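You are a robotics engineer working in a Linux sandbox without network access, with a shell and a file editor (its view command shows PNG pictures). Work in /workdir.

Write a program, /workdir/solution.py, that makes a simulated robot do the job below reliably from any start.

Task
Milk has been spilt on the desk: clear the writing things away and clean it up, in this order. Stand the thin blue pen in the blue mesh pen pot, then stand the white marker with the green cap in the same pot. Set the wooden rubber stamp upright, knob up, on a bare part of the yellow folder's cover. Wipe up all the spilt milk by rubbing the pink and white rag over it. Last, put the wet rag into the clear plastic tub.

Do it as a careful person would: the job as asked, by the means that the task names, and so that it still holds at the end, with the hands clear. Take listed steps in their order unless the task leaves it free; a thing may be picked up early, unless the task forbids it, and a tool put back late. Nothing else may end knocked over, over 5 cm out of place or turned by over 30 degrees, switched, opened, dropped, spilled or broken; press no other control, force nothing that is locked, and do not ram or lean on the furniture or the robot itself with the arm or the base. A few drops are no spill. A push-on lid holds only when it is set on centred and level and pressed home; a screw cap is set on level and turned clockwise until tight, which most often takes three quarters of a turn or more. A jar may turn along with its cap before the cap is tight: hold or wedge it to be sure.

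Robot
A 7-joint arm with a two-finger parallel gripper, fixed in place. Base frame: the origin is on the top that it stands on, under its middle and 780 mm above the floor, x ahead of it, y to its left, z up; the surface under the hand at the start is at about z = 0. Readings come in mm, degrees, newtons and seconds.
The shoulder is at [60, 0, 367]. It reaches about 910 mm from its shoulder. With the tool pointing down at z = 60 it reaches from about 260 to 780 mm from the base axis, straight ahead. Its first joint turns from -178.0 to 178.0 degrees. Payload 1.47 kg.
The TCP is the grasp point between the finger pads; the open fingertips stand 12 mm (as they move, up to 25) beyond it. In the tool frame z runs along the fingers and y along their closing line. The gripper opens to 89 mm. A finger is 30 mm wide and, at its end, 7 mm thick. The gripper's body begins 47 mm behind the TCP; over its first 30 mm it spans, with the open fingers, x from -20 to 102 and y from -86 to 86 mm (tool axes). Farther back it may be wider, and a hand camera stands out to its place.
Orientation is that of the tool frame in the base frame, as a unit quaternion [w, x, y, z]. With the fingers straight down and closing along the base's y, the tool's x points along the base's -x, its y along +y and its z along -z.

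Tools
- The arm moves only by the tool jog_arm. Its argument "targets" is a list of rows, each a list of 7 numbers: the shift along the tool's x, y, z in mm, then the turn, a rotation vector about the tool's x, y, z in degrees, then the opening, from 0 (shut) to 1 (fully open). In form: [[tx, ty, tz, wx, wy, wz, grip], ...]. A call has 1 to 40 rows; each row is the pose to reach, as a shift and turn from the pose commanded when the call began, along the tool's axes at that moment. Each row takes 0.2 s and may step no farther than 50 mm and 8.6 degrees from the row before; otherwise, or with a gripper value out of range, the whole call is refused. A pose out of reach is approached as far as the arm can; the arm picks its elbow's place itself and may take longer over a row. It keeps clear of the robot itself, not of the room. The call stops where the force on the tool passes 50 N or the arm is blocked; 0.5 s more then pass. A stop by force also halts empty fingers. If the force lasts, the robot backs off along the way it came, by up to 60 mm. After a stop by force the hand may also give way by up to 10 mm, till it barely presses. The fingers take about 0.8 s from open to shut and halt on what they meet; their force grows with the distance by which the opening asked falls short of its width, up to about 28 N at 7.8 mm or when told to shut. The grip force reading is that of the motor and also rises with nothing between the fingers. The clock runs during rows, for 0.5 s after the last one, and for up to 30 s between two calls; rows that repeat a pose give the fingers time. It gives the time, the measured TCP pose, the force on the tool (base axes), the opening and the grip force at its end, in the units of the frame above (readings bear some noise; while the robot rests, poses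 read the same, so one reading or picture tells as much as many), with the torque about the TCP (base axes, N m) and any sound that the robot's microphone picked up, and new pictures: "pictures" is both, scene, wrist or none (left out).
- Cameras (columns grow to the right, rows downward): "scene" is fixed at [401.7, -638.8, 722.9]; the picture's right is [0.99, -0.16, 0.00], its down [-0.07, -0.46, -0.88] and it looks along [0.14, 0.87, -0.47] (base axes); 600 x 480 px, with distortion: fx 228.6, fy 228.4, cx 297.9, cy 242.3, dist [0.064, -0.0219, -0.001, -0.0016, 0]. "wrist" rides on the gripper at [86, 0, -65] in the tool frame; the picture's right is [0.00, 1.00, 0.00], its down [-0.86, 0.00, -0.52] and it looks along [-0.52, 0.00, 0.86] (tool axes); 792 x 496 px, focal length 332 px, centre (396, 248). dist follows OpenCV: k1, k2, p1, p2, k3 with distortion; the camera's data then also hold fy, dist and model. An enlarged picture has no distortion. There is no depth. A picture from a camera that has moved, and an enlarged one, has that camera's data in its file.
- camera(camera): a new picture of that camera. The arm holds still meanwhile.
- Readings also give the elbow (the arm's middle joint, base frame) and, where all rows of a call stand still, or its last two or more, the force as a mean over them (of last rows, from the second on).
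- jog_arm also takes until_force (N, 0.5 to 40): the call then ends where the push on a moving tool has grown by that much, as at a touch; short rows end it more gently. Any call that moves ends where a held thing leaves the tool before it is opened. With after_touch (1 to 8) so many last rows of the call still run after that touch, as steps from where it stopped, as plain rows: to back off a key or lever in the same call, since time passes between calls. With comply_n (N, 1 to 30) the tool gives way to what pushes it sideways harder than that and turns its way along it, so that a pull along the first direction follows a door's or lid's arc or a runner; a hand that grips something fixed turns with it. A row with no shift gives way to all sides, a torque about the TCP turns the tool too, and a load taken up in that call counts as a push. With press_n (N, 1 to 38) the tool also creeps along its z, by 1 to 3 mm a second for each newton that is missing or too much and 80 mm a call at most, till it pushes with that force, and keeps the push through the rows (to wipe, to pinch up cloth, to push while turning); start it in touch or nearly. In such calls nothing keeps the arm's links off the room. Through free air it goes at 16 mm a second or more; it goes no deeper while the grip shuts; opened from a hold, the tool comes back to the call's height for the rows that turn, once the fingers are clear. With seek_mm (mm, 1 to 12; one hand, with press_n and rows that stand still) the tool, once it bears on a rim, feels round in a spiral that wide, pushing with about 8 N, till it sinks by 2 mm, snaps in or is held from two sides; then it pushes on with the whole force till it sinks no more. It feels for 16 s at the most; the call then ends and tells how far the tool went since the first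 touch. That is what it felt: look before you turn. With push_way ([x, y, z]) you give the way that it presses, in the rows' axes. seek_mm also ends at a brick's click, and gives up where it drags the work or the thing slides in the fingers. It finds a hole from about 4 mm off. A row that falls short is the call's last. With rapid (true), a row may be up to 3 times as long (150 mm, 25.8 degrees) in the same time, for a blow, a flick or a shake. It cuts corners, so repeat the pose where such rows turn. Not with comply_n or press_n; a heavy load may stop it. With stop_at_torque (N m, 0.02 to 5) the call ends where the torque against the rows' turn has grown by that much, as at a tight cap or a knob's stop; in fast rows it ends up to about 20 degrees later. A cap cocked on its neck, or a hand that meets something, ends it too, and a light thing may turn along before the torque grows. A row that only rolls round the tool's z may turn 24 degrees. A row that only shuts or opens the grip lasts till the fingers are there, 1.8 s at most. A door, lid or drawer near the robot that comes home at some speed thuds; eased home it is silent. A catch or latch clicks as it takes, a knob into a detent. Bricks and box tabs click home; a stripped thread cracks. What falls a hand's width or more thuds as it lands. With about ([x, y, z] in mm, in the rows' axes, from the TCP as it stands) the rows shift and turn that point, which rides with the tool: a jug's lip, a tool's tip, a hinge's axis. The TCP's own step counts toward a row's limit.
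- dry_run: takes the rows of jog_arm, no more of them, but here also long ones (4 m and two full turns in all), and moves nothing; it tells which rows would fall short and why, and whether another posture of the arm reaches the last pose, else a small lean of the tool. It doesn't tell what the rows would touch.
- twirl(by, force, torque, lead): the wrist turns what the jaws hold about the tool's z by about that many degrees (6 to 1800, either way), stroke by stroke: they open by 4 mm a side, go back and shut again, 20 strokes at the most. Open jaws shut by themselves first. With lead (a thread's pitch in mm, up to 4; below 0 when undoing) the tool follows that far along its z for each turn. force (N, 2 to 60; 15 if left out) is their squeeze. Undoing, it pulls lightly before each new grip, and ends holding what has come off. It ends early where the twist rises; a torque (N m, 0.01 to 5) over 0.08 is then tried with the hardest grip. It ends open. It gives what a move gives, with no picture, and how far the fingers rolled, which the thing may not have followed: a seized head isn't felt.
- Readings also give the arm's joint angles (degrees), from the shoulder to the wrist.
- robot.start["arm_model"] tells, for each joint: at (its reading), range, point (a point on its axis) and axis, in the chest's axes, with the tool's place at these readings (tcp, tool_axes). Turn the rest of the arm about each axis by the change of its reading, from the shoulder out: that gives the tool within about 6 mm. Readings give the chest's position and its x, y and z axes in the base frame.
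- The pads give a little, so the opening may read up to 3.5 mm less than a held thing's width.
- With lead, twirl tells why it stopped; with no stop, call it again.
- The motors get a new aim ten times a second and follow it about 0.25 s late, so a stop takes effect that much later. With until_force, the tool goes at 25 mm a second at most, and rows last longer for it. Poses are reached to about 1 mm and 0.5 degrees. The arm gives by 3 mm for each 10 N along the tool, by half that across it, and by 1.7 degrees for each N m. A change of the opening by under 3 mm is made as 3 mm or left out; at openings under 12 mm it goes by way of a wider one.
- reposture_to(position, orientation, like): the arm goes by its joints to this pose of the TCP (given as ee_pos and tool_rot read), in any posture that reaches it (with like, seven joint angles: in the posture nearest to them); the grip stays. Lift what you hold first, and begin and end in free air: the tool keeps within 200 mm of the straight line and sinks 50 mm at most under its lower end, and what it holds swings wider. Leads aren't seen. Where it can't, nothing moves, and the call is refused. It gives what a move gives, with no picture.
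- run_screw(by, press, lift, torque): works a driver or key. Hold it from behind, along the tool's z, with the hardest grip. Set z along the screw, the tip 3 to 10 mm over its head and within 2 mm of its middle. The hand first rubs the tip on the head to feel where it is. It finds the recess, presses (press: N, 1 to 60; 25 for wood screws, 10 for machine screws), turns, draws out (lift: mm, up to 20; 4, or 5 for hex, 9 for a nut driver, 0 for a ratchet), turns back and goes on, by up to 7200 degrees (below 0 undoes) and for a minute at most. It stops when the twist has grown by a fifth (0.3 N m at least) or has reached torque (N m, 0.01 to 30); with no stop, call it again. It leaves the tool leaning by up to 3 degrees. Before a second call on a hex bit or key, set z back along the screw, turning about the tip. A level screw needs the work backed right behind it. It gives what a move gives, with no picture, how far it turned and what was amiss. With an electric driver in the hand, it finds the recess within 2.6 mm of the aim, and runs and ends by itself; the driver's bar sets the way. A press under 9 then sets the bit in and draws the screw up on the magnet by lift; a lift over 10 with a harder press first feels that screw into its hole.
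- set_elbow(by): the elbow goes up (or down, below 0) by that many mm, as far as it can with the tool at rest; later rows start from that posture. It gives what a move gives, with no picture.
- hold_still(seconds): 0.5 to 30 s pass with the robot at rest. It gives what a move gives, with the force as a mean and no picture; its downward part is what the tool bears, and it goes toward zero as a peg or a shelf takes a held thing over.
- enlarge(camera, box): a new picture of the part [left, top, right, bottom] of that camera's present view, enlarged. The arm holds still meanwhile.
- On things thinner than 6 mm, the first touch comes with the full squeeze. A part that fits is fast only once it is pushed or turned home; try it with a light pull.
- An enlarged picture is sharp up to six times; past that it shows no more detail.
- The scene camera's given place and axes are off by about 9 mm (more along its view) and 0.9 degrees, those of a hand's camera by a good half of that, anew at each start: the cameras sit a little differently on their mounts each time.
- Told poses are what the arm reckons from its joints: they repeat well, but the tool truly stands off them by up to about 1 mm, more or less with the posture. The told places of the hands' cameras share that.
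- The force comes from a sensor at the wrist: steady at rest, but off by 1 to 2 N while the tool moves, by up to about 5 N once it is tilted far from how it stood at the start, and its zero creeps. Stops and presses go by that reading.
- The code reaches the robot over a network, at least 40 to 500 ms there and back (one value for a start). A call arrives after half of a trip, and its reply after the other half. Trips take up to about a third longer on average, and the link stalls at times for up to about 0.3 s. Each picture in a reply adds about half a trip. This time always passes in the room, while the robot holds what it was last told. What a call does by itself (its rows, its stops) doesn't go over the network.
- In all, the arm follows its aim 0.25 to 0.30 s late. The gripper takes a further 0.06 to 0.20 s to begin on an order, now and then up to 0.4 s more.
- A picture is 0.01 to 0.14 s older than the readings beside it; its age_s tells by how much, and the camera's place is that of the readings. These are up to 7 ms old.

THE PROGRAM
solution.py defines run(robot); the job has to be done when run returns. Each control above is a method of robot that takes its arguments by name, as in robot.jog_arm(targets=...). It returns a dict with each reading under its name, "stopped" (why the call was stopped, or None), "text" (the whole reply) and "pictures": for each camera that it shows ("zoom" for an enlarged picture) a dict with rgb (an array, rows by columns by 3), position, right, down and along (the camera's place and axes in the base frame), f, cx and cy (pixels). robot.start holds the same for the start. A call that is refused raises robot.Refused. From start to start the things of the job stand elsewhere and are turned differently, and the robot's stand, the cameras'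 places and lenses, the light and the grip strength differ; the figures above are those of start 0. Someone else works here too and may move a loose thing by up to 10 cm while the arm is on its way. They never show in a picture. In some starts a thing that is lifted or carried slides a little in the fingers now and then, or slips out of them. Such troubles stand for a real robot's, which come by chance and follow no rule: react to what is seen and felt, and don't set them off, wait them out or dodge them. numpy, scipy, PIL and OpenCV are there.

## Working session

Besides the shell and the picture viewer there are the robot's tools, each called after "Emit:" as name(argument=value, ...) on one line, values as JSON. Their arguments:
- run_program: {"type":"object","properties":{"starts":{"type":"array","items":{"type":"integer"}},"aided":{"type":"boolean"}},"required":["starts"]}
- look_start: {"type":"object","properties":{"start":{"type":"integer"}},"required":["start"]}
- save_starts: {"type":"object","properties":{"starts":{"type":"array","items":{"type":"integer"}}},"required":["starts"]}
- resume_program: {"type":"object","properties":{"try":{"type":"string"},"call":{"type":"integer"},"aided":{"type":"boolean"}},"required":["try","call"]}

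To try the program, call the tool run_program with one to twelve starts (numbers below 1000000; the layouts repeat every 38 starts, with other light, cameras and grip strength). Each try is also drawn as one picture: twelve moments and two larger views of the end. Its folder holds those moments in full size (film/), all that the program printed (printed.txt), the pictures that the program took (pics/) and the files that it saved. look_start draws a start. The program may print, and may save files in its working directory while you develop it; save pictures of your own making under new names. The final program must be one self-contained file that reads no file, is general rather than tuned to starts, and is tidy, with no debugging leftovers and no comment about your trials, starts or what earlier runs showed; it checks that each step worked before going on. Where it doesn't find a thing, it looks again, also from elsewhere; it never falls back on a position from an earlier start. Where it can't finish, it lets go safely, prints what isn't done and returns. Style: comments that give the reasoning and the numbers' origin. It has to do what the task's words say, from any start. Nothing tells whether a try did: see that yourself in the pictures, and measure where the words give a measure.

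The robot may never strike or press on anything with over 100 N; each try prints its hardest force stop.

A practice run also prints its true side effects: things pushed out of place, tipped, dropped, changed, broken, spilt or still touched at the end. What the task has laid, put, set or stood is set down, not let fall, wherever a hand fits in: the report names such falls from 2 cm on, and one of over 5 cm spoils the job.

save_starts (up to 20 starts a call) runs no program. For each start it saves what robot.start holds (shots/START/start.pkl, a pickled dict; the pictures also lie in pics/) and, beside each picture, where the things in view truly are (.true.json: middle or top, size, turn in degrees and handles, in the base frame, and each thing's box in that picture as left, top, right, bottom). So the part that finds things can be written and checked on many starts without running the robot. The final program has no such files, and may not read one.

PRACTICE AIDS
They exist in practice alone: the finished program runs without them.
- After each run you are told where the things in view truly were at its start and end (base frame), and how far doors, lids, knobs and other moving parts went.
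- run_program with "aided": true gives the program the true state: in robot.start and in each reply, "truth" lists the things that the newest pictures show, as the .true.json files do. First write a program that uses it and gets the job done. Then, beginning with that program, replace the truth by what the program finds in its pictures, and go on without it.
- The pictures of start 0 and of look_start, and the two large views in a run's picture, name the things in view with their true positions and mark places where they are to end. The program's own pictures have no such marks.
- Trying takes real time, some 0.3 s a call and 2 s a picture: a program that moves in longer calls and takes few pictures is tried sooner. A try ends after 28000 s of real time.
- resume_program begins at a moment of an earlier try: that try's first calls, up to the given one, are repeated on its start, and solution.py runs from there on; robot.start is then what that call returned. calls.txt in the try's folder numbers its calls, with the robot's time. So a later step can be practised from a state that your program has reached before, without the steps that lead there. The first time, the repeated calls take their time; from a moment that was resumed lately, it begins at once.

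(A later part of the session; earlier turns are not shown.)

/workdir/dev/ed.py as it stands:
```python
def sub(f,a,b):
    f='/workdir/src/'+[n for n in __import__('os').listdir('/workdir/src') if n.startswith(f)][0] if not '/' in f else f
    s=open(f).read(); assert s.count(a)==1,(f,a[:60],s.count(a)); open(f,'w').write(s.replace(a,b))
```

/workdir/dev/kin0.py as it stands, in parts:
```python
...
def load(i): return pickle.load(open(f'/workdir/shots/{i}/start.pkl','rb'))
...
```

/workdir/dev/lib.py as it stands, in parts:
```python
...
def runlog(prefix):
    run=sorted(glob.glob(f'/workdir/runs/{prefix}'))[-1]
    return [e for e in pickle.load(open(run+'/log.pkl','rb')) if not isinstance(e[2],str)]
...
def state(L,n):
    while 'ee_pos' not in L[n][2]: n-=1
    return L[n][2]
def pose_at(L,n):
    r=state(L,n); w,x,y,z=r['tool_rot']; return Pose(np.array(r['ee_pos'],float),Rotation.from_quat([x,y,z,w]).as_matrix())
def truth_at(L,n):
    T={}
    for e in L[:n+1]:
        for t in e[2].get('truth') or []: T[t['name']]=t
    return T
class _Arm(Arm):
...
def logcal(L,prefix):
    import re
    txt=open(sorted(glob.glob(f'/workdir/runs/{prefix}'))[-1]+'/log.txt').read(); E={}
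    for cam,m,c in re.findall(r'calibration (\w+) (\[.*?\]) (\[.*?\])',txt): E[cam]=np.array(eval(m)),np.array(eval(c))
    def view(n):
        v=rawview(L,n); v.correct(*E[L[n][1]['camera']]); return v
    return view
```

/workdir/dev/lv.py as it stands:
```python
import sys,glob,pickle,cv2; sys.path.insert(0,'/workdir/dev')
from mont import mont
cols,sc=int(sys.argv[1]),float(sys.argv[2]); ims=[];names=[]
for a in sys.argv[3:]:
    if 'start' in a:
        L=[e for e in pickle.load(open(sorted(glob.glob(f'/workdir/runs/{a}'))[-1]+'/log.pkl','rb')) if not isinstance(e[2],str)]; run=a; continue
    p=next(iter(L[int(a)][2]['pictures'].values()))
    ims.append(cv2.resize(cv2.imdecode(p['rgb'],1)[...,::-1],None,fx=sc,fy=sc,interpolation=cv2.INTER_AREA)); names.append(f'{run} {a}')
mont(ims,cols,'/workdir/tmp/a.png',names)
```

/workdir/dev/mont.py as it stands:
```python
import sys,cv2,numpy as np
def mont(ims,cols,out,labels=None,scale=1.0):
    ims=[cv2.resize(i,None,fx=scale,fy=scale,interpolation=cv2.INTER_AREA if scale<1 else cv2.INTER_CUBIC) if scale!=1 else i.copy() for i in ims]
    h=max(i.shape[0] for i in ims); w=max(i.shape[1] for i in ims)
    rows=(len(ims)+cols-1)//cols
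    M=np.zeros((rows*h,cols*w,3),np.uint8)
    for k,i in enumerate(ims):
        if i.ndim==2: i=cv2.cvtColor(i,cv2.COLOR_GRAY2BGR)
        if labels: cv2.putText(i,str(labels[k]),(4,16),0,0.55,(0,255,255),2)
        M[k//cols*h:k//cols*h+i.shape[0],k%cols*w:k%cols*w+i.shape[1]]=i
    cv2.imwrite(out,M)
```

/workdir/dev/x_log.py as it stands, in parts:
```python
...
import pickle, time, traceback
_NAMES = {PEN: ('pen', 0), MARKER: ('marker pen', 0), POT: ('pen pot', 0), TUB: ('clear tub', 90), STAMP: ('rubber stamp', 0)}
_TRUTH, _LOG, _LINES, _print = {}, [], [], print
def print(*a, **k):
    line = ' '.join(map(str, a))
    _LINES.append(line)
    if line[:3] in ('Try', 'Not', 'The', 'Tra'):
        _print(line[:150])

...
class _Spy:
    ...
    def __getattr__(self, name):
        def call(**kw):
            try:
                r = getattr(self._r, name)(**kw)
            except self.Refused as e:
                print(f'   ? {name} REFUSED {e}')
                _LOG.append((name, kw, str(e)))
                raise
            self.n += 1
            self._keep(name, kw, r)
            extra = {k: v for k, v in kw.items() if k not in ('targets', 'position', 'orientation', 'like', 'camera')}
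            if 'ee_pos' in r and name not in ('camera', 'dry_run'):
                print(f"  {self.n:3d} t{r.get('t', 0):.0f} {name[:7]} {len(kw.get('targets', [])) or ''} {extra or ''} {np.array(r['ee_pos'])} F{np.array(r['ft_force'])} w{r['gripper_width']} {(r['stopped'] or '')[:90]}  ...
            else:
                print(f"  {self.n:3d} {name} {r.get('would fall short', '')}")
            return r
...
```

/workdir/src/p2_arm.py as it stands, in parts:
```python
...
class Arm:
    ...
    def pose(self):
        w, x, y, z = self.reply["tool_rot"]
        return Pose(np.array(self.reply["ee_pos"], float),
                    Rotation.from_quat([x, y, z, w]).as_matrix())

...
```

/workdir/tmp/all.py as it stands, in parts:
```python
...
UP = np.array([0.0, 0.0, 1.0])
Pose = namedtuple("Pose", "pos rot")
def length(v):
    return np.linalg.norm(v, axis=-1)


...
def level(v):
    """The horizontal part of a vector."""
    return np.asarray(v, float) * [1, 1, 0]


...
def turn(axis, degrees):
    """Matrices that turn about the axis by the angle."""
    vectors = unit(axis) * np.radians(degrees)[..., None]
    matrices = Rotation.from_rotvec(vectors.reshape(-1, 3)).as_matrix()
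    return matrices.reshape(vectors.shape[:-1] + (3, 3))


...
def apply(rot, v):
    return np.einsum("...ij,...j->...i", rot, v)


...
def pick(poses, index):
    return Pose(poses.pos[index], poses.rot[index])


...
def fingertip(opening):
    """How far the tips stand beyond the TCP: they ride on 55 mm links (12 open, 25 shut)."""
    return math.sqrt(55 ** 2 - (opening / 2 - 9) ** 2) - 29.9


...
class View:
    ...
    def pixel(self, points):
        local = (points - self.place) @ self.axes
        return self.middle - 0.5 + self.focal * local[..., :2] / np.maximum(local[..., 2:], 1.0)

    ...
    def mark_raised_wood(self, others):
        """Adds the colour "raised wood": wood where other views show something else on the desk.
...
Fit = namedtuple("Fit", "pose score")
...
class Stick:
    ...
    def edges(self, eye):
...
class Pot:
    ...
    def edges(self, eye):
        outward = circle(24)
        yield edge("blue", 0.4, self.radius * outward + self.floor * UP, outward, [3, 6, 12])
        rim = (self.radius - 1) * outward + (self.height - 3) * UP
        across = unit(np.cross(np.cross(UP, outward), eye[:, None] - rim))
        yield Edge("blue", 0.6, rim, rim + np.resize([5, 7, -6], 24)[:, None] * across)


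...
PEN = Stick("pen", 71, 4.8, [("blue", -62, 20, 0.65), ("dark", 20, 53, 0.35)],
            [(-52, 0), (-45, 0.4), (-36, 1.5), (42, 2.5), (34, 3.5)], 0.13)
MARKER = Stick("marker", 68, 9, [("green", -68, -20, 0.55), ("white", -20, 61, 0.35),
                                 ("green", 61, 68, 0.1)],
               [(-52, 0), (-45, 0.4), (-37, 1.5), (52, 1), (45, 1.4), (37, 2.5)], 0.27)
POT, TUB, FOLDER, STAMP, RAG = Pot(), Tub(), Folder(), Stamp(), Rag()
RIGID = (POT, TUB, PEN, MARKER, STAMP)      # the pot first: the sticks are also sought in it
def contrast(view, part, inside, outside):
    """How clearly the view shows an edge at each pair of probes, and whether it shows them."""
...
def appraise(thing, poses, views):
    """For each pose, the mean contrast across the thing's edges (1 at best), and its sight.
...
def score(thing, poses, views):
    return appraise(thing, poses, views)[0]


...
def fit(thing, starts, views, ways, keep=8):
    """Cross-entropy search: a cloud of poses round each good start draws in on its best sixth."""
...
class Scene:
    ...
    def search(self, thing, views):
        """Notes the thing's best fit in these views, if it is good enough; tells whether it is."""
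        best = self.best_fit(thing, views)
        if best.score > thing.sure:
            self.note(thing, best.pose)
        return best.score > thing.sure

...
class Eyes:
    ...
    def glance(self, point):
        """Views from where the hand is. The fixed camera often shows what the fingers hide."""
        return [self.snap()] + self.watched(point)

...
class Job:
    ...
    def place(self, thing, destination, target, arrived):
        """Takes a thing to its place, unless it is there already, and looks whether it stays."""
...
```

View /workdir/tmp/a.png

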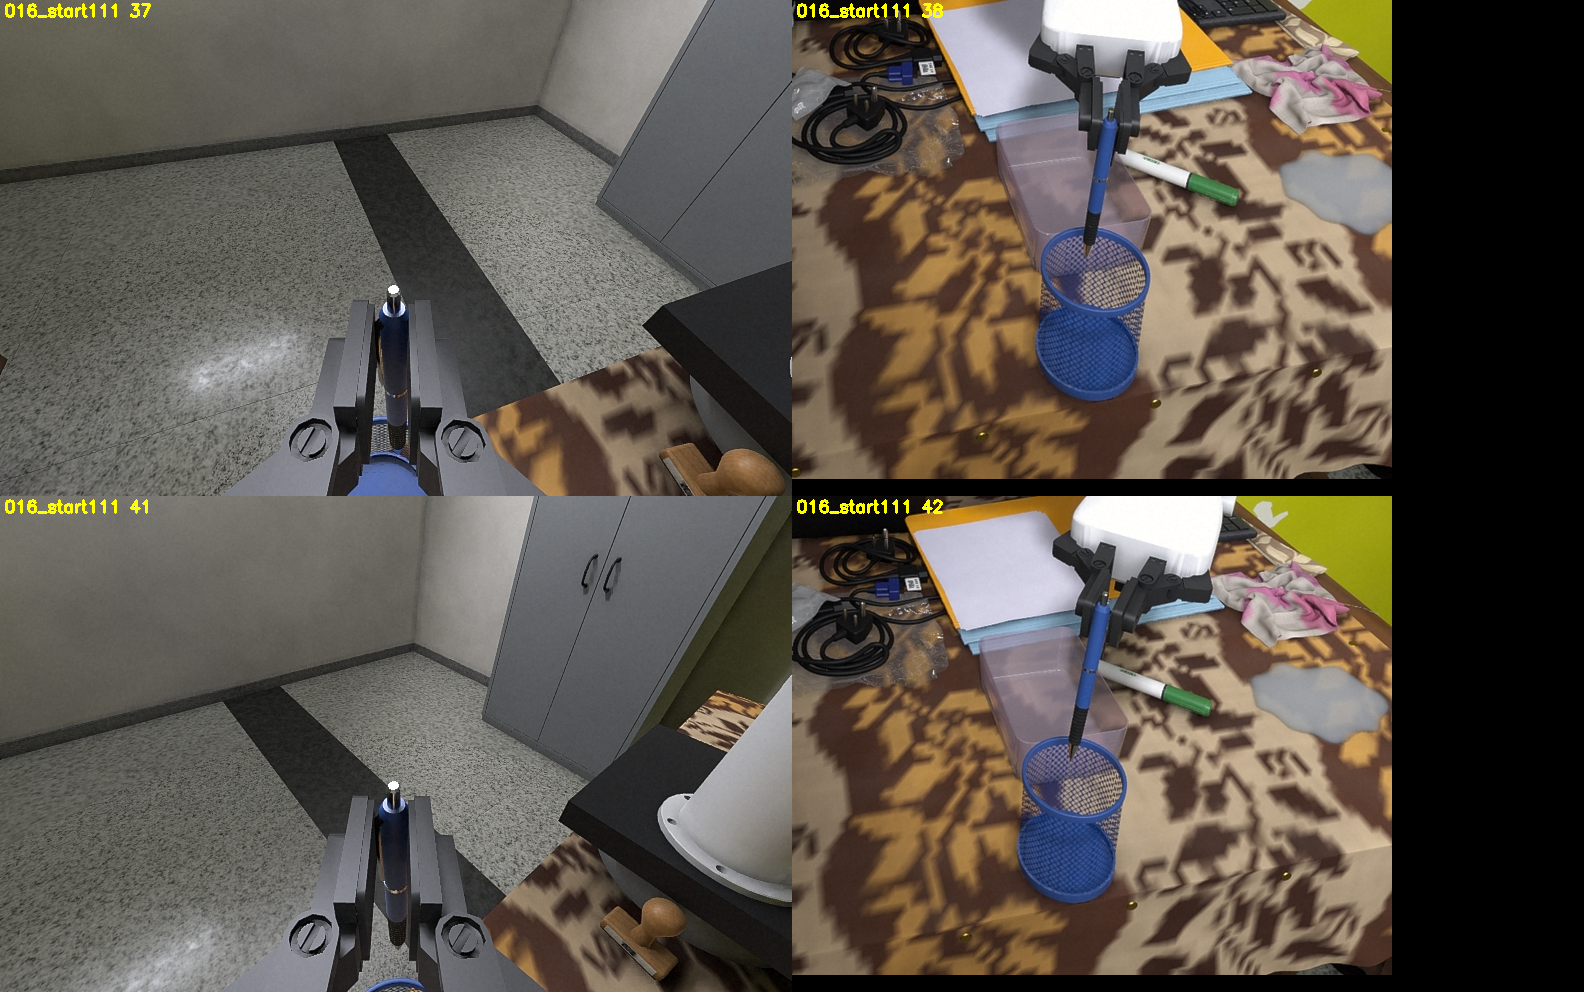

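```bash
cd /workdir && python3 - <<'EOF'
import re,glob,numpy as np
from collections import defaultdict
D=defaultdict(list)
for f in sorted(glob.glob('runs/01[456]_start*/log.txt')):
    L=open(f).read().split('\n'); per=defaultdict(list)
    for i,l in enumerate(L):
        m=re.search(r'review (\w+) old (\S+) sight (\S+) (\[.*\])(.*)',l)
        if m:
            e=eval(m[4])
            if len(e)==2 and e[1][1]>.75: per[m[1]].append(e[1][0])
            if 'CHANGED' in l and int(l.split()[-1])>9: print(f[5:18],l.strip()[:90],'|',L[i-1].strip()[4:20],L[i-1][L[i-1].find('err'):][:30])
        if 'REGRIP' in l: print(f[5:18],l.strip()[:170])
    print(f[5:18],{k:(round(float(np.median(v)),2),round(min(v),2)) for k,v in per.items()})
EOF
```

```text
014_start0/lo review stamp old 0.56 sight 1.14 []  CHANGED 138 | stamp 2v 0.72 at err [ -76.2 -113.6    0. ] 0.2
014_start0/lo review stamp old 0.46 sight 1.57 []  CHANGED 141 | stamp 2v 0.78 at err [1.2 4.2 0. ] 0.2s
014_start0/lo review stamp old 0.33 sight 0.28 []  CHANGED 149 | stamp 2v 0.71 at err [143.2 -29.5 -25. ] 0.4s
014_start0/lo review stamp old 0.26 sight 0.78 []  CHANGED 20 | stamp 2v 0.56 at err [154.  -46.7 -25. ] 0.3s
014_start0/lo {'pot': (0.75, 0.64), 'pen': (-0.08, -0.11), 'tub': (0.57, 0.49), 'marker': (0.55, 0.52)}
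014_start41/l review stamp old 0.25 sight 1.08 []  CHANGED 145 | stamp 2v 0.73 at err [  18.7 -141.9    0. ] 0.3
014_start41/l review stamp old 0.29 sight 1.20 []  CHANGED 145 | stamp 2v 0.72 at err [  18.2 -141.6   -0. ] 0.2
014_start41/l review stamp old 0.32 sight 1.21 []  CHANGED 145 | stamp 2v 0.74 at err [  18.5 -141.5    0. ] 0.3
014_start41/l {'pen': (0.05, 0.04), 'pot': (0.72, 0.7), 'marker': (0.68, 0.61), 'tub': (0.63, 0.6)}
014_start47/l {'pen': (0.23, 0.22), 'pot': (0.66, 0.62), 'tub': (0.39, 0.39), 'marker': (0.4, 0.22)}
015_start0/lo {'pot': (0.72, 0.63), 'pen': (0.32, 0.23), 'tub': (0.57, 0.49), 'marker': (0.59, 0.53)}
015_start41/l review tub old 0.25 sight 0.74 [(0.27, 0.74), (0.0, 0.0)]  CHANGED 13 | tub 2v 0.39 at [ err [-12.9   8.3  -0. ] 0.1s
015_start41/l review tub old 0.18 sight 0.97 [(0.0, 0.05), (0.18, 0.92)]  CHANGED 13 | tub 2v 0.62 at [ err [-0.   4.6 -0. ] 0.1s
015_start41/l {'pen': (0.24, 0.24), 'pot': (0.69, 0.62), 'marker': (0.24, 0.03), 'tub': (0.6, 0.18)}
015_start45/l {'pot': (0.66, 0.66), 'tub': (0.7, 0.67), 'marker': (0.96, 0.39), 'pen': (-0.04, -0.1)}
015_start50/l {'pot': (0.68, 0.53), 'pen': (0.3, 0.18), 'marker': (0.38, 0.37), 'tub': (0.56, 0.55)}
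015_start58/l review pen old 0.17 sight 1.00 [(0.17, 1.0), (0.0, 0.0)]  CHANGED 124 | pen 2v 0.59 at [ err [-120.4  -25.3   19. ] 0.2
015_start58/l review pen old 0.00 sight 2.00 [(0.0, 1.0), (0.0, 1.0)]  CHANGED 123 | pen 2v 0.73 at [ err [-2.3  1.1 -0.2] 0.1s
015_start58/l review pen old 0.19 sight 1.00 [(0.19, 1.0), (0.0, 0.0)]  CHANGED 123 | pen 2v 0.59 at [ err [-122.3  -21.    18.1] 0.2
015_start58/l review pen old 0.00 sight 2.00 [(0.0, 1.0), (0.0, 1.0)]  CHANGED 127 | pen 2v 0.70 at [ err [ 0.7  4.2 -0.2] 0.2s
015_start58/l review pen old 0.16 sight 0.99 [(0.16, 0.99), (0.0, 0.0)]  CHANGED 124 | pen 2v 0.59 at [ err [-118.8  -33.2   20. ] 0.2
015_start58/l review pen old 0.00 sight 2.00 [(0.0, 1.0), (0.0, 1.0)]  CHANGED 124 | pen 2v 0.77 at [ err [-1.4  0.8 -0.2] 0.1s
015_start58/l review pen old 0.16 sight 0.99 [(0.16, 0.99), (0.0, 0.0)]  CHANGED 124 | pen 2v 0.60 at [ err [-120.1  -29.6   19.5] 0.2
015_start58/l review pen old 0.00 sight 2.00 [(0.0, 1.0), (0.0, 1.0)]  CHANGED 125 | pen 2v 0.75 at [ err [-0.9  1.7 -0.2] 0.1s
015_start58/l review pen old 0.17 sight 0.99 [(0.17, 0.99), (0.0, 0.0)]  CHANGED 125 | pen 2v 0.59 at [ err [-122.8  -20.2   17.9] 0.2
015_start58/l review pen old 0.00 sight 2.00 [(0.0, 1.0), (0.0, 1.0)]  CHANGED 124 | pen 2v 0.64 at [ err [-1.8  1.5 -0.2] 0.2s
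015_start58/l review tub old 0.26 sight 1.05 [(0.33, 0.46), (0.12, 0.59)]  CHANGED 10 | tub 2v 0.45 at [ err [ 1.  -2.8 -0. ] 0.1s
015_start58/l {'pen': (0.06, 0.0), 'pot': (0.68, 0.6), 'marker': (0.21, 0.05)}
016_start111/ grip pen [-46.6   0.   28.5] z[-0.99, -0.0, 0.15] [(0.18, 0.51), (0.67, 0.77)] truth [-46.5   0.3  30.5] REGRIP from [-45.3   0.   31. ]
016_start111/ review tub old 0.21 sight 0.83 [(0.0, 0.0), (0.21, 0.83)]  CHANGED 54 | tub 2v 0.54 at [ err [ 4.4 53.6  0. ] 0.1s
016_start111/ grip pen [-78.9   0.   14.6] z[-1.0, 0.0, 0.03] [(0.01, 0.12), (0.85, 0.95)] truth [-46.8   0.2  30.7] REGRIP from [-46.6   0.   28.5]
016_start111/ review tub old 0.16 sight 0.86 [(0.0, 0.0), (0.16, 0.86)]  CHANGED 58 | tub 2v 0.52 at [ err [ 5.1 57.3  0. ] 0.1s
016_start111/ grip pen [-25.9   0.   61.9] z[-0.53, 0.0, 0.85] [(0.13, 0.51), (0.94, 0.77)] truth [-27.   -1.9  61. ] REGRIP from [-78.9   0.   14.6]
016_start111/ {'pen': (0.01, 0.0), 'pot': (0.8, 0.68), 'tub': (0.46, 0.16), 'marker': (0.81, 0.79)}
016_start76/l grip pen [-20.4   0.   41.4] z[0.89, 0.0, -0.46] [(0.07, 0.56), (0.7, 0.68)] truth [-20.1   2.   39.7] REGRIP from [-23.8  -0.   41.9]
016_start76/l {'pot': (0.78, 0.7), 'marker': (0.57, 0.0), 'tub': (0.48, 0.47), 'pen': (-0.07, -0.15)}
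016_start88/l {'pot': (0.61, 0.56), 'pen': (0.38, 0.07), 'marker': (0.65, 0.55), 'tub': (0.52, 0.51)}
016_start94/l review tub old 0.29 sight 0.78 [(0.0, 0.0), (0.3, 0.78)]  CHANGED 49 | tub 2v 0.56 at [ err [-0.7 48.1  0. ] 0.1s
016_start94/l review tub old 0.30 sight 0.80 [(0.0, 0.0), (0.3, 0.8)]  CHANGED 53 | tub 2v 0.58 at [ err [-1.9 53.1 -0. ] 0.1s
016_start94/l {'pen': (-0.04, -0.05), 'marker': (0.79, 0.77), 'pot': (0.76, 0.74), 'tub': (0.3, 0.3)}
016_start96/l review tub old 0.31 sight 0.66 [(0.02, 0.05), (0.39, 0.62)]  CHANGED 19 | tub 2v 0.46 at [ err [18.3  1.2 -0. ] 0.1s
016_start96/l review tub old 0.26 sight 1.07 [(0.11, 0.43), (0.35, 0.64)]  CHANGED 51 | tub 2v 0.44 at [ err [-2.3 48.   0. ] 0.1s
016_start96/l review tub old 0.18 sight 0.64 [(0.0, 0.0), (0.23, 0.64)]  CHANGED 49 | tub 2v 0.58 at [ err [6.  0.1 0. ] 0.1s
016_start96/l {'pot': (0.66, 0.55), 'pen': (0.63, 0.29), 'marker': (0.64, 0.64), 'tub': (0.46, 0.46)}
016_start99/l review tub old 0.39 sight 1.04 [(0.35, 0.74), (0.24, 0.3)]  CHANGED 11 | tub 2v 0.52 at [ err [-12.9  -0.2   0. ] 0.1s
016_start99/l review tub old 0.29 sight 1.00 [(0.0, 0.0), (0.29, 1.0)]  CHANGED 14 | tub 2v 0.65 at [ err [1.5 1.  0. ] 0.1s
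016_start99/l {'pot': (0.76, 0.71), 'pen': (0.27, 0.25), 'marker': (0.75, 0.75), 'tub': (0.46, 0.29)}
```

```bash
cd /workdir && cat > dev/t_glance.py <<'EOF'
# replay glances of logged runs: wrist score at the true pose, and fading in the fixed view
import sys; sys.path.insert(0,'dev')
from lib import *
import re
def true_pose(th,T):
    nm,o={PEN:('pen',0),MARKER:('marker pen',180),POT:('pen pot',0),TUB:('clear tub',90),STAMP:('rubber stamp',0)}[th]
    t=T.get(nm)
    if t is None: return None
    c=np.array(t['centre'],float)
    if th in (PEN,MARKER): return Pose(c,turn(UP,t['yaw']+o)@turn([0,1,0],90.)) if c[2]<th.radius+1.5 else None
    if th is STAMP and c[2]>39.6: return None
    return Pose(level(c),turn(UP,t['yaw']+o))
def faded(thing,pose,view,earlier):
    total=0
    for part in thing.edges(((view.place-pose.pos)@pose.rot)[None]):
        (now,a),(then,b)=(contrast(v,part,*[None if p is None else v.pixel(pose.pos+p@pose.rot.T) for p in (part.inside,part.outside)]) for v in (view,earlier))
        total+=part.weight*((then-now)*a*b).mean()
    return total
rows=[]
for run in sorted(glob.glob('runs/01[56]_start*')):
    pre=run[5:]; L=runlog(pre); view=logcal(L,pre)
    en=[i for i,e in enumerate(L) if e[0]=='enlarge']; refs=[view(i) for i in en[:3]]
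    surv=[view(i) for i,e in enumerate(L[:en[2]]) if e[0]=='camera' and e[1]['camera']=='wrist'][-6:]
    for r in refs: r.mark_raised_wood(surv)
    T0=truth_at(L,en[2]); ref0={th:true_pose(th,T0) for th in RIGID}
    for i in en[3:]:
        if L[i-1][0]!='camera': continue
        T=truth_at(L,i); w,f=view(i-1),view(i)
        # blank out what is held
        st=state(L,i); tool=pose_at(L,i)
        if st['gripper_width']<6: w.load=f.load=[tool.pos+fingertip(0)*tool.rot[:,2]+RAG.hull]
        for th in RIGID:
            p=true_pose(th,T)
            if p is None or ref0[th] is None: continue
            moved=length(p.pos-ref0[th].pos)
            if th is STAMP: w.mark_raised_wood(surv); f.mark_raised_wood(surv)
            (s,),(sight,)=appraise(th,pick(p,None),[w]); (sf,),(sightf,)=appraise(th,pick(p,None),[f])
            fd=[faded(th,ref0[th],f,r) for r in refs]
            rows.append((pre,i,th.name,moved,s,sight,max(fd),sf,sightf,tool.pos[2],max(score(th,pick(ref0[th],None),[r])[0] for r in refs)))
pickle.dump(rows,open('tmp/glance.pkl','wb'))
EOF
time python3 dev/t_glance.py && python3 - <<'EOF'
import pickle,numpy as np
R=pickle.load(open('/workdir/tmp/glance.pkl','rb'))
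for n in ('pot','tub','pen','marker','stamp'):
    r=[x for x in R if x[2]==n]
    w=np.array([x[4] for x in r if x[5]>.8]); fd=np.array([x[6] for x in r if x[3]<2.5]); ref=sorted({(x[0],round(float(x[10]),2)) for x in r},key=lambda a:a[1])
    print(n,len(r),'wrist n',len(w),np.percentile(w,[0,10,30,50]).round(2) if len(w) else '','faded',np.percentile(fd,[50,90,98,100]).round(2),'ref',[a[1] for a in ref])
    print('   moved',[(x[0][4:],x[1],round(x[3]),round(float(x[6]),2)) for x in r if x[3]>=2.5][:12])
    print('   low',[(x[0][4:],x[1],round(float(x[4]),2),round(x[9])) for x in sorted(r,key=lambda x:x[4]) if x[5]>.8][:5])
    print('   hi fade',[(x[0][4:],x[1],round(float(x[6]),2)) for x in sorted(r,key=lambda x:-x[6]) if x[3]<2.5][:4])
EOF
```

```text
pot 172 wrist n 17 [0.21 0.44 0.48 0.56] faded [0.   0.07 0.21 0.22] ref [0.65, 0.71, 0.73, 0.74, 0.75, 0.75, 0.77, 0.77, 0.8, 0.82, 0.82]
   moved [('start111', 68, 8, 0.7), ('start111', 72, 8, 0.69), ('start111', 103, 8, 0.61), ('start111', 112, 8, 0.57), ('start111', 116, 8, 0.74), ('start111', 145, 8, 0.1), ('start111', 154, 8, 0.1)]
   low [('start0', 92, 0.21, 33), ('start45', 57, 0.44, 88), ('start45', 68, 0.44, 88), ('start96', 92, 0.45, 88), ('start96', 102, 0.47, 87)]
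   hi fade [('start96', 107, 0.22), ('start50', 31, 0.22), ('start88', 23, 0.22), ('start88', 32, 0.21)]
tub 172 wrist n 9 [0.38 0.4  0.41 0.51] faded [0.   0.   0.02 0.03] ref [0.13, 0.25, 0.46, 0.47, 0.51, 0.52, 0.53, 0.53, 0.54, 0.64, 0.68]
   moved []
   low [('start76', 129, 0.38, 128), ('start58', 134, 0.4, 106), ('start111', 103, 0.41, 87), ('start58', 256, 0.42, 214), ('start50', 215, 0.51, 213)]
   hi fade [('start94', 98, 0.03), ('start0', 127, 0.02), ('start94', 23, 0.02), ('start58', 215, 0.02)]
pen 32 wrist n 32 [0.07 0.09 0.53 0.57] faded [0.   0.08 0.11 0.14] ref [0.4, 0.71, 0.71, 0.72, 0.79, 0.8, 0.8, 0.81, 0.81, 0.96, 0.96]
   moved [('start96', 48, 52, 0.77)]
   low [('start58', 53, 0.07, 29), ('start58', 83, 0.07, 29), ('start58', 146, 0.08, 30), ('start58', 37, 0.08, 29), ('start58', 99, 0.09, 30)]
   hi fade [('start58', 134, 0.14), ('start76', 23, 0.09), ('start58', 58, 0.08), ('start96', 23, 0.08)]
marker 76 wrist n 17 [0.32 0.35 0.43 0.59] faded [0.   0.09 0.15 0.17] ref [0.37, 0.49, 0.63, 0.64, 0.67, 0.68, 0.71, 0.72, 0.8, 0.8, 0.86]
   moved [('start0', 85, 6, 0.49), ('start0', 92, 6, 0.42), ('start76', 67, 101, 0.86), ('start76', 85, 101, 0.7)]
   low [('start45', 64, 0.32, 32), ('start0', 92, 0.35, 33), ('start41', 66, 0.36, 32), ('start96', 92, 0.36, 88), ('start94', 85, 0.42, 89)]
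   hi fade [('start45', 23, 0.17), ('start45', 34, 0.15), ('start76', 32, 0.15), ('start41', 40, 0.14)]
stamp 114 wrist n 31 [0.11 0.56 0.63 0.7 ] faded [0.   0.02 0.06 0.1 ] ref [0.08, 0.57, 0.6, 0.61, 0.63, 0.65, 0.7, 0.73, 0.78, 0.79, 0.84]
   moved []
   low [('start58', 184, 0.11, 88), ('start41', 101, 0.2, 72), ('start41', 59, 0.29, 87), ('start76', 36, 0.56, 234), ('start88', 113, 0.57, 128)]
   hi fade [('start0', 127, 0.1), ('start41', 94, 0.09), ('start76', 129, 0.06), ('start45', 107, 0.06)]
real	0m53.962s
user	0m53.945s
sys	0m1.201s
```

```bash
cd /workdir && grep -c "folder MISSING" runs/01[456]_start*/log.txt | grep -v ":0"; cat > tmp/e2.py <<'EOF'
import sys; sys.path.insert(0,'/workdir/dev')
from ed import sub
sub('p4','''    sure = 0.55                          # the least score that is taken for a sighting,
    doubt = 0.12                         # and how much more a mere glance needs for a new place
''','''    sure = 0.55                          # the least score that is taken for a sighting
''')
sub('p4','''    name, sure, doubt = "pot", 0.42, 0.0''','''    name, sure = "pot", 0.42''')
sub('p4','''    name, sure, doubt = "tub", 0.3, 0.0''','''    name, sure = "tub", 0.3''')
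sub('p4','''    name, sure, doubt = "stamp", 0.5, 0.17''','''    name, sure = "stamp", 0.5''')
sub('p4','''def appraise(thing, poses, views):
    """For each pose, the mean contrast across the thing's edges (1 at best), and its sight.

    The sight is the number of whole views that the probes in view add up to.
    """
    sums, counts, weights = {}, {}, {}
    for view in views:
        for i, part in enumerate(thing.edges(apply(poses.rot.mT, view.place - poses.pos))):
            pixels = [None if probes is None else view.pixel(poses.pos[:, None] + probes @ poses.rot.mT)
                      for probes in (part.inside, part.outside)]
            values, seen = contrast(view, part, *pixels)
            sums[i] = sums.get(i, 0) + (values * seen).mean(1)
            counts[i] = counts.get(i, 0) + seen.mean(1)
            weights[i] = part.weight
    # What few of the views show, or only in part, doesn't count in full.
    enough = np.interp(len(views), [1, 2, 7], [0.6, 0.8, 2.5])
    return (sum(weights[i] * sums[i] / np.maximum(counts[i], enough) for i in sums),
            np.mean(list(counts.values()), 0))


def score(thing, poses, views):
    return appraise(thing, poses, views)[0]
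''','''def probe(thing, poses, views):
    """For each edge: its weight, each probe's contrast summed over the views, and how many see it."""
    for parts in zip(*(thing.edges(apply(poses.rot.mT, view.place - poses.pos)) for view in views)):
        total, sight = 0, 0
        for view, part in zip(views, parts):
            values, seen = contrast(view, part, *(
                None if probes is None else view.pixel(poses.pos[:, None] + probes @ poses.rot.mT)
                for probes in (part.inside, part.outside)))
            total, sight = total + values * seen, sight + seen
        yield parts[0].weight, total, sight


def score(thing, poses, views):
    """For each pose, the mean contrast across the thing's edges: 1 at best, about 0 by chance."""
    # What few of the views show, or only in part, doesn't count in full.
    enough = np.interp(len(views), [1, 2, 7], [0.6, 0.8, 2.5])
    return sum(weight * total.mean(1) / np.maximum(sight.mean(1), enough)
               for weight, total, sight in probe(thing, poses, views))


def share_in_view(thing, poses, view):
    return np.mean([sight.mean(1) for _, _, sight in probe(thing, poses, [view])], 0)


def change_since(thing, poses, view, earlier):
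    """The share of a thing's contrast that has changed since earlier views from the same place.

    Only probes count that are in sight both times; 0.15 is added to the whole, for the noise.
    """
    change, whole = 0, 0.15
    for (weight, now, seen), (_, then, sight) in zip(probe(thing, poses, [view]),
                                                     probe(thing, poses, earlier)):
        then = then / np.maximum(sight, 1)
        change = change + weight * (then * seen - now * np.minimum(sight, 1)).mean(1)
        whole = whole + weight * then.mean(1)
    return np.abs(change) / np.maximum(whole, 0.15)
''')
sub('p4','''def fit(thing, starts, views, ways, keep=8):
    """Cross-entropy search: a cloud of poses round each good start draws in on its best sixth."""
    poses = pick(starts, np.argsort(-score(thing, starts, views))[:keep])
''','''def fit(thing, starts, views, ways, keep=8, doubt=lambda poses: 0):
    """Cross-entropy search: a cloud of poses round each good start draws in on its best sixth."""
    def merit(poses):
        return score(thing, poses, views) - doubt(poses)

    poses = pick(starts, np.argsort(-merit(starts))[:keep])
''')
sub('p4','''        scores = score(thing, moved(mean + steps), views).reshape(-1, size)''','''        scores = merit(moved(mean + steps)).reshape(-1, size)''')
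sub('p4','''    scores = score(thing, moved(mean), views)''','''    scores = merit(moved(mean))''')
sub('p5','''        fits = self.fits(thing, views)
        if thing in self.poses and len(views) < 3:
            fits = [Fit(pose, value - thing.doubt * (length(pose.pos - self.poses[thing].pos) > 15))
                    for pose, value in fits]
        return max(fits, key=lambda each: each.score, default=Fit(None, 0.0))
''','''        return max(self.fits(thing, views), key=lambda each: each.score, default=Fit(None, 0.0))
''')
EOF
python3 tmp/e2.py; python3 - <<'EOF'
s=open('/workdir/dev/t_glance.py').read()
s=s.replace("        if L[i-1][0]!='camera': continue\n","")
s=s.replace("w,f=view(i-1),view(i)","f=view(i); w=view(i-1) if L[i-1][0]=='camera' else f")
s=s.replace("(s,),(sight,)=appraise(th,pick(p,None),[w]); (sf,),(sightf,)=appraise(th,pick(p,None),[f])","P=pick(p,None); s,sight,sf,sightf=score(th,P,[w])[0],share_in_view(th,P,w)[0]*(w is not f),score(th,P,[f])[0],share_in_view(th,P,f)[0]")
s=s.replace("fd=[faded(th,ref0[th],f,r) for r in refs]","fd=change_since(th,pick(ref0[th],None),f,refs)")
open('/workdir/dev/t_glance.py','w').write(s)
EOF
python3 dev/t_glance.py; cat > dev/t_glance2.py <<'EOF'
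import pickle,numpy as np
R=pickle.load(open('/workdir/tmp/glance.pkl','rb'))
for n in ('pot','tub','pen','marker','stamp'):
    r=[x for x in R if x[2]==n]
    fd=np.array([x[6] for x in r if x[3]<2.5])
    print(n,len(r),'change',np.percentile(fd,[50,90,98,100]).round(2))
    print('   moved',[(x[0][9:],x[1],round(x[3]),round(float(x[6]),2)) for x in r if x[3]>=2.5][:12])
    print('   low',[(x[0][9:],x[1],round(float(x[4]),2),round(float(x[7]),2),round(x[9])) for x in sorted(r,key=lambda x:x[4]) if x[5]>.8 and x[9]>50][:4])
    print('   hi',[(x[0][9:],x[1],round(float(x[6]),2)) for x in sorted(r,key=lambda x:-x[6]) if x[3]<2.5][:6])
EOF
python3 dev/t_glance2.py
```

```text
runs/015_start50/log.txt:1
runs/015_start58/log.txt:3
pot 210 change [0.01 0.08 0.22 0.25]
   moved [('111', 68, 8, 0.72), ('111', 72, 8, 0.71), ('111', 90, 8, 0.53), ('111', 103, 8, 0.63), ('111', 112, 8, 0.58), ('111', 116, 8, 0.76), ('111', 131, 8, 0.59), ('111', 145, 8, 0.1), ('111', 154, 8, 0.1)]
   low [('45', 57, 0.44, 0.0, 88), ('45', 68, 0.44, 0.0, 88), ('96', 92, 0.45, 0.8, 88), ('96', 102, 0.47, 0.65, 87)]
   hi [('96', 107, 0.25), ('88', 23, 0.24), ('50', 31, 0.24), ('88', 32, 0.23), ('50', 24, 0.22), ('50', 35, 0.17)]
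tub 210 change [0.01 0.06 0.15 0.32]
   moved []
   low [('76', 129, 0.38, 0.09, 128), ('58', 134, 0.4, 0.0, 106), ('111', 103, 0.41, 0.11, 87), ('58', 256, 0.42, 0.11, 214)]
   hi [('111', 131, 0.32), ('111', 72, 0.25), ('50', 105, 0.19), ('111', 42, 0.16), ('111', 38, 0.16), ('0', 211, 0.15)]
pen 32 change [0.01 0.09 0.15 0.16]
   moved [('96', 48, 52, 0.81)]
   low [('76', 23, 0.4, -0.01, 84), ('58', 138, 0.5, 0.23, 87), ('96', 48, 0.52, 0.71, 85), ('58', 122, 0.54, 0.25, 87)]
   hi [('76', 23, 0.16), ('58', 134, 0.15), ('50', 24, 0.1), ('58', 58, 0.09), ('50', 31, 0.08), ('99', 23, 0.07)]
marker 87 change [0.02 0.1  0.18 0.21]
   moved [('0', 85, 6, 0.51), ('0', 92, 6, 0.44), ('76', 67, 101, 0.85), ('76', 85, 101, 0.69)]
   low [('96', 92, 0.36, 0.53, 88), ('94', 85, 0.42, 0.42, 89), ('45', 57, 0.47, 0.65, 88), ('99', 66, 0.58, 0.74, 87)]
   hi [('45', 23, 0.21), ('45', 34, 0.2), ('45', 30, 0.17), ('41', 40, 0.17), ('76', 32, 0.15), ('96', 48, 0.14)]
stamp 136 change [0.   0.03 0.1  0.13]
   moved []
   low [('58', 184, 0.11, 0.0, 88), ('41', 101, 0.2, 0.29, 72), ('41', 59, 0.29, 0.0, 87), ('76', 36, 0.56, 0.79, 234)]
   hi [('50', 138, 0.13), ('41', 94, 0.12), ('0', 127, 0.11), ('45', 107, 0.1), ('50', 131, 0.09), ('76', 129, 0.06)]
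```

```bash
cd /workdir && grep -B3 "folder MISSING" runs/015_start50/log.txt runs/015_start58/log.txt | cut -c1-150
```

```text
runs/015_start50/log.txt-   63 t107 jog_arm 20  [677.9  12.5 242. ] F[-0.2  0.5  0.2] w9.9  
runs/015_start50/log.txt-   64 camera 
runs/015_start50/log.txt-   65 enlarge 
runs/015_start50/log.txt:      review folder MISSING
--
runs/015_start58/log.txt-  127 t265 hold_st  {'seconds': 0.5} [ 795.1 -128.3   29.2] F[-0.1  0.1  0. ] w22.4  
runs/015_start58/log.txt-  128 camera 
runs/015_start58/log.txt-  129 enlarge 
runs/015_start58/log.txt:      review folder MISSING
--
runs/015_start58/log.txt-  144 t298 jog_arm 1  [ 794.7 -127.9   29.7] F[-0.6 -0.1  0.8] w22.4  
runs/015_start58/log.txt-  145 camera 
runs/015_start58/log.txt-  146 enlarge 
runs/015_start58/log.txt:      review folder MISSING
--
runs/015_start58/log.txt-  262 t514 jog_arm 1  [668.5 142.8  32.9] F[ 0.4 -0.1  2.3] w3.1  
runs/015_start58/log.txt-  263 camera 
runs/015_start58/log.txt-  264 enlarge 
runs/015_start58/log.txt:      review folder MISSING
```

```bash
cd /workdir && python3 dev/lv.py 4 0.6 015_start50 64 65 015_start58 128 129 145 146 263 264
```

```text
(no output)
```

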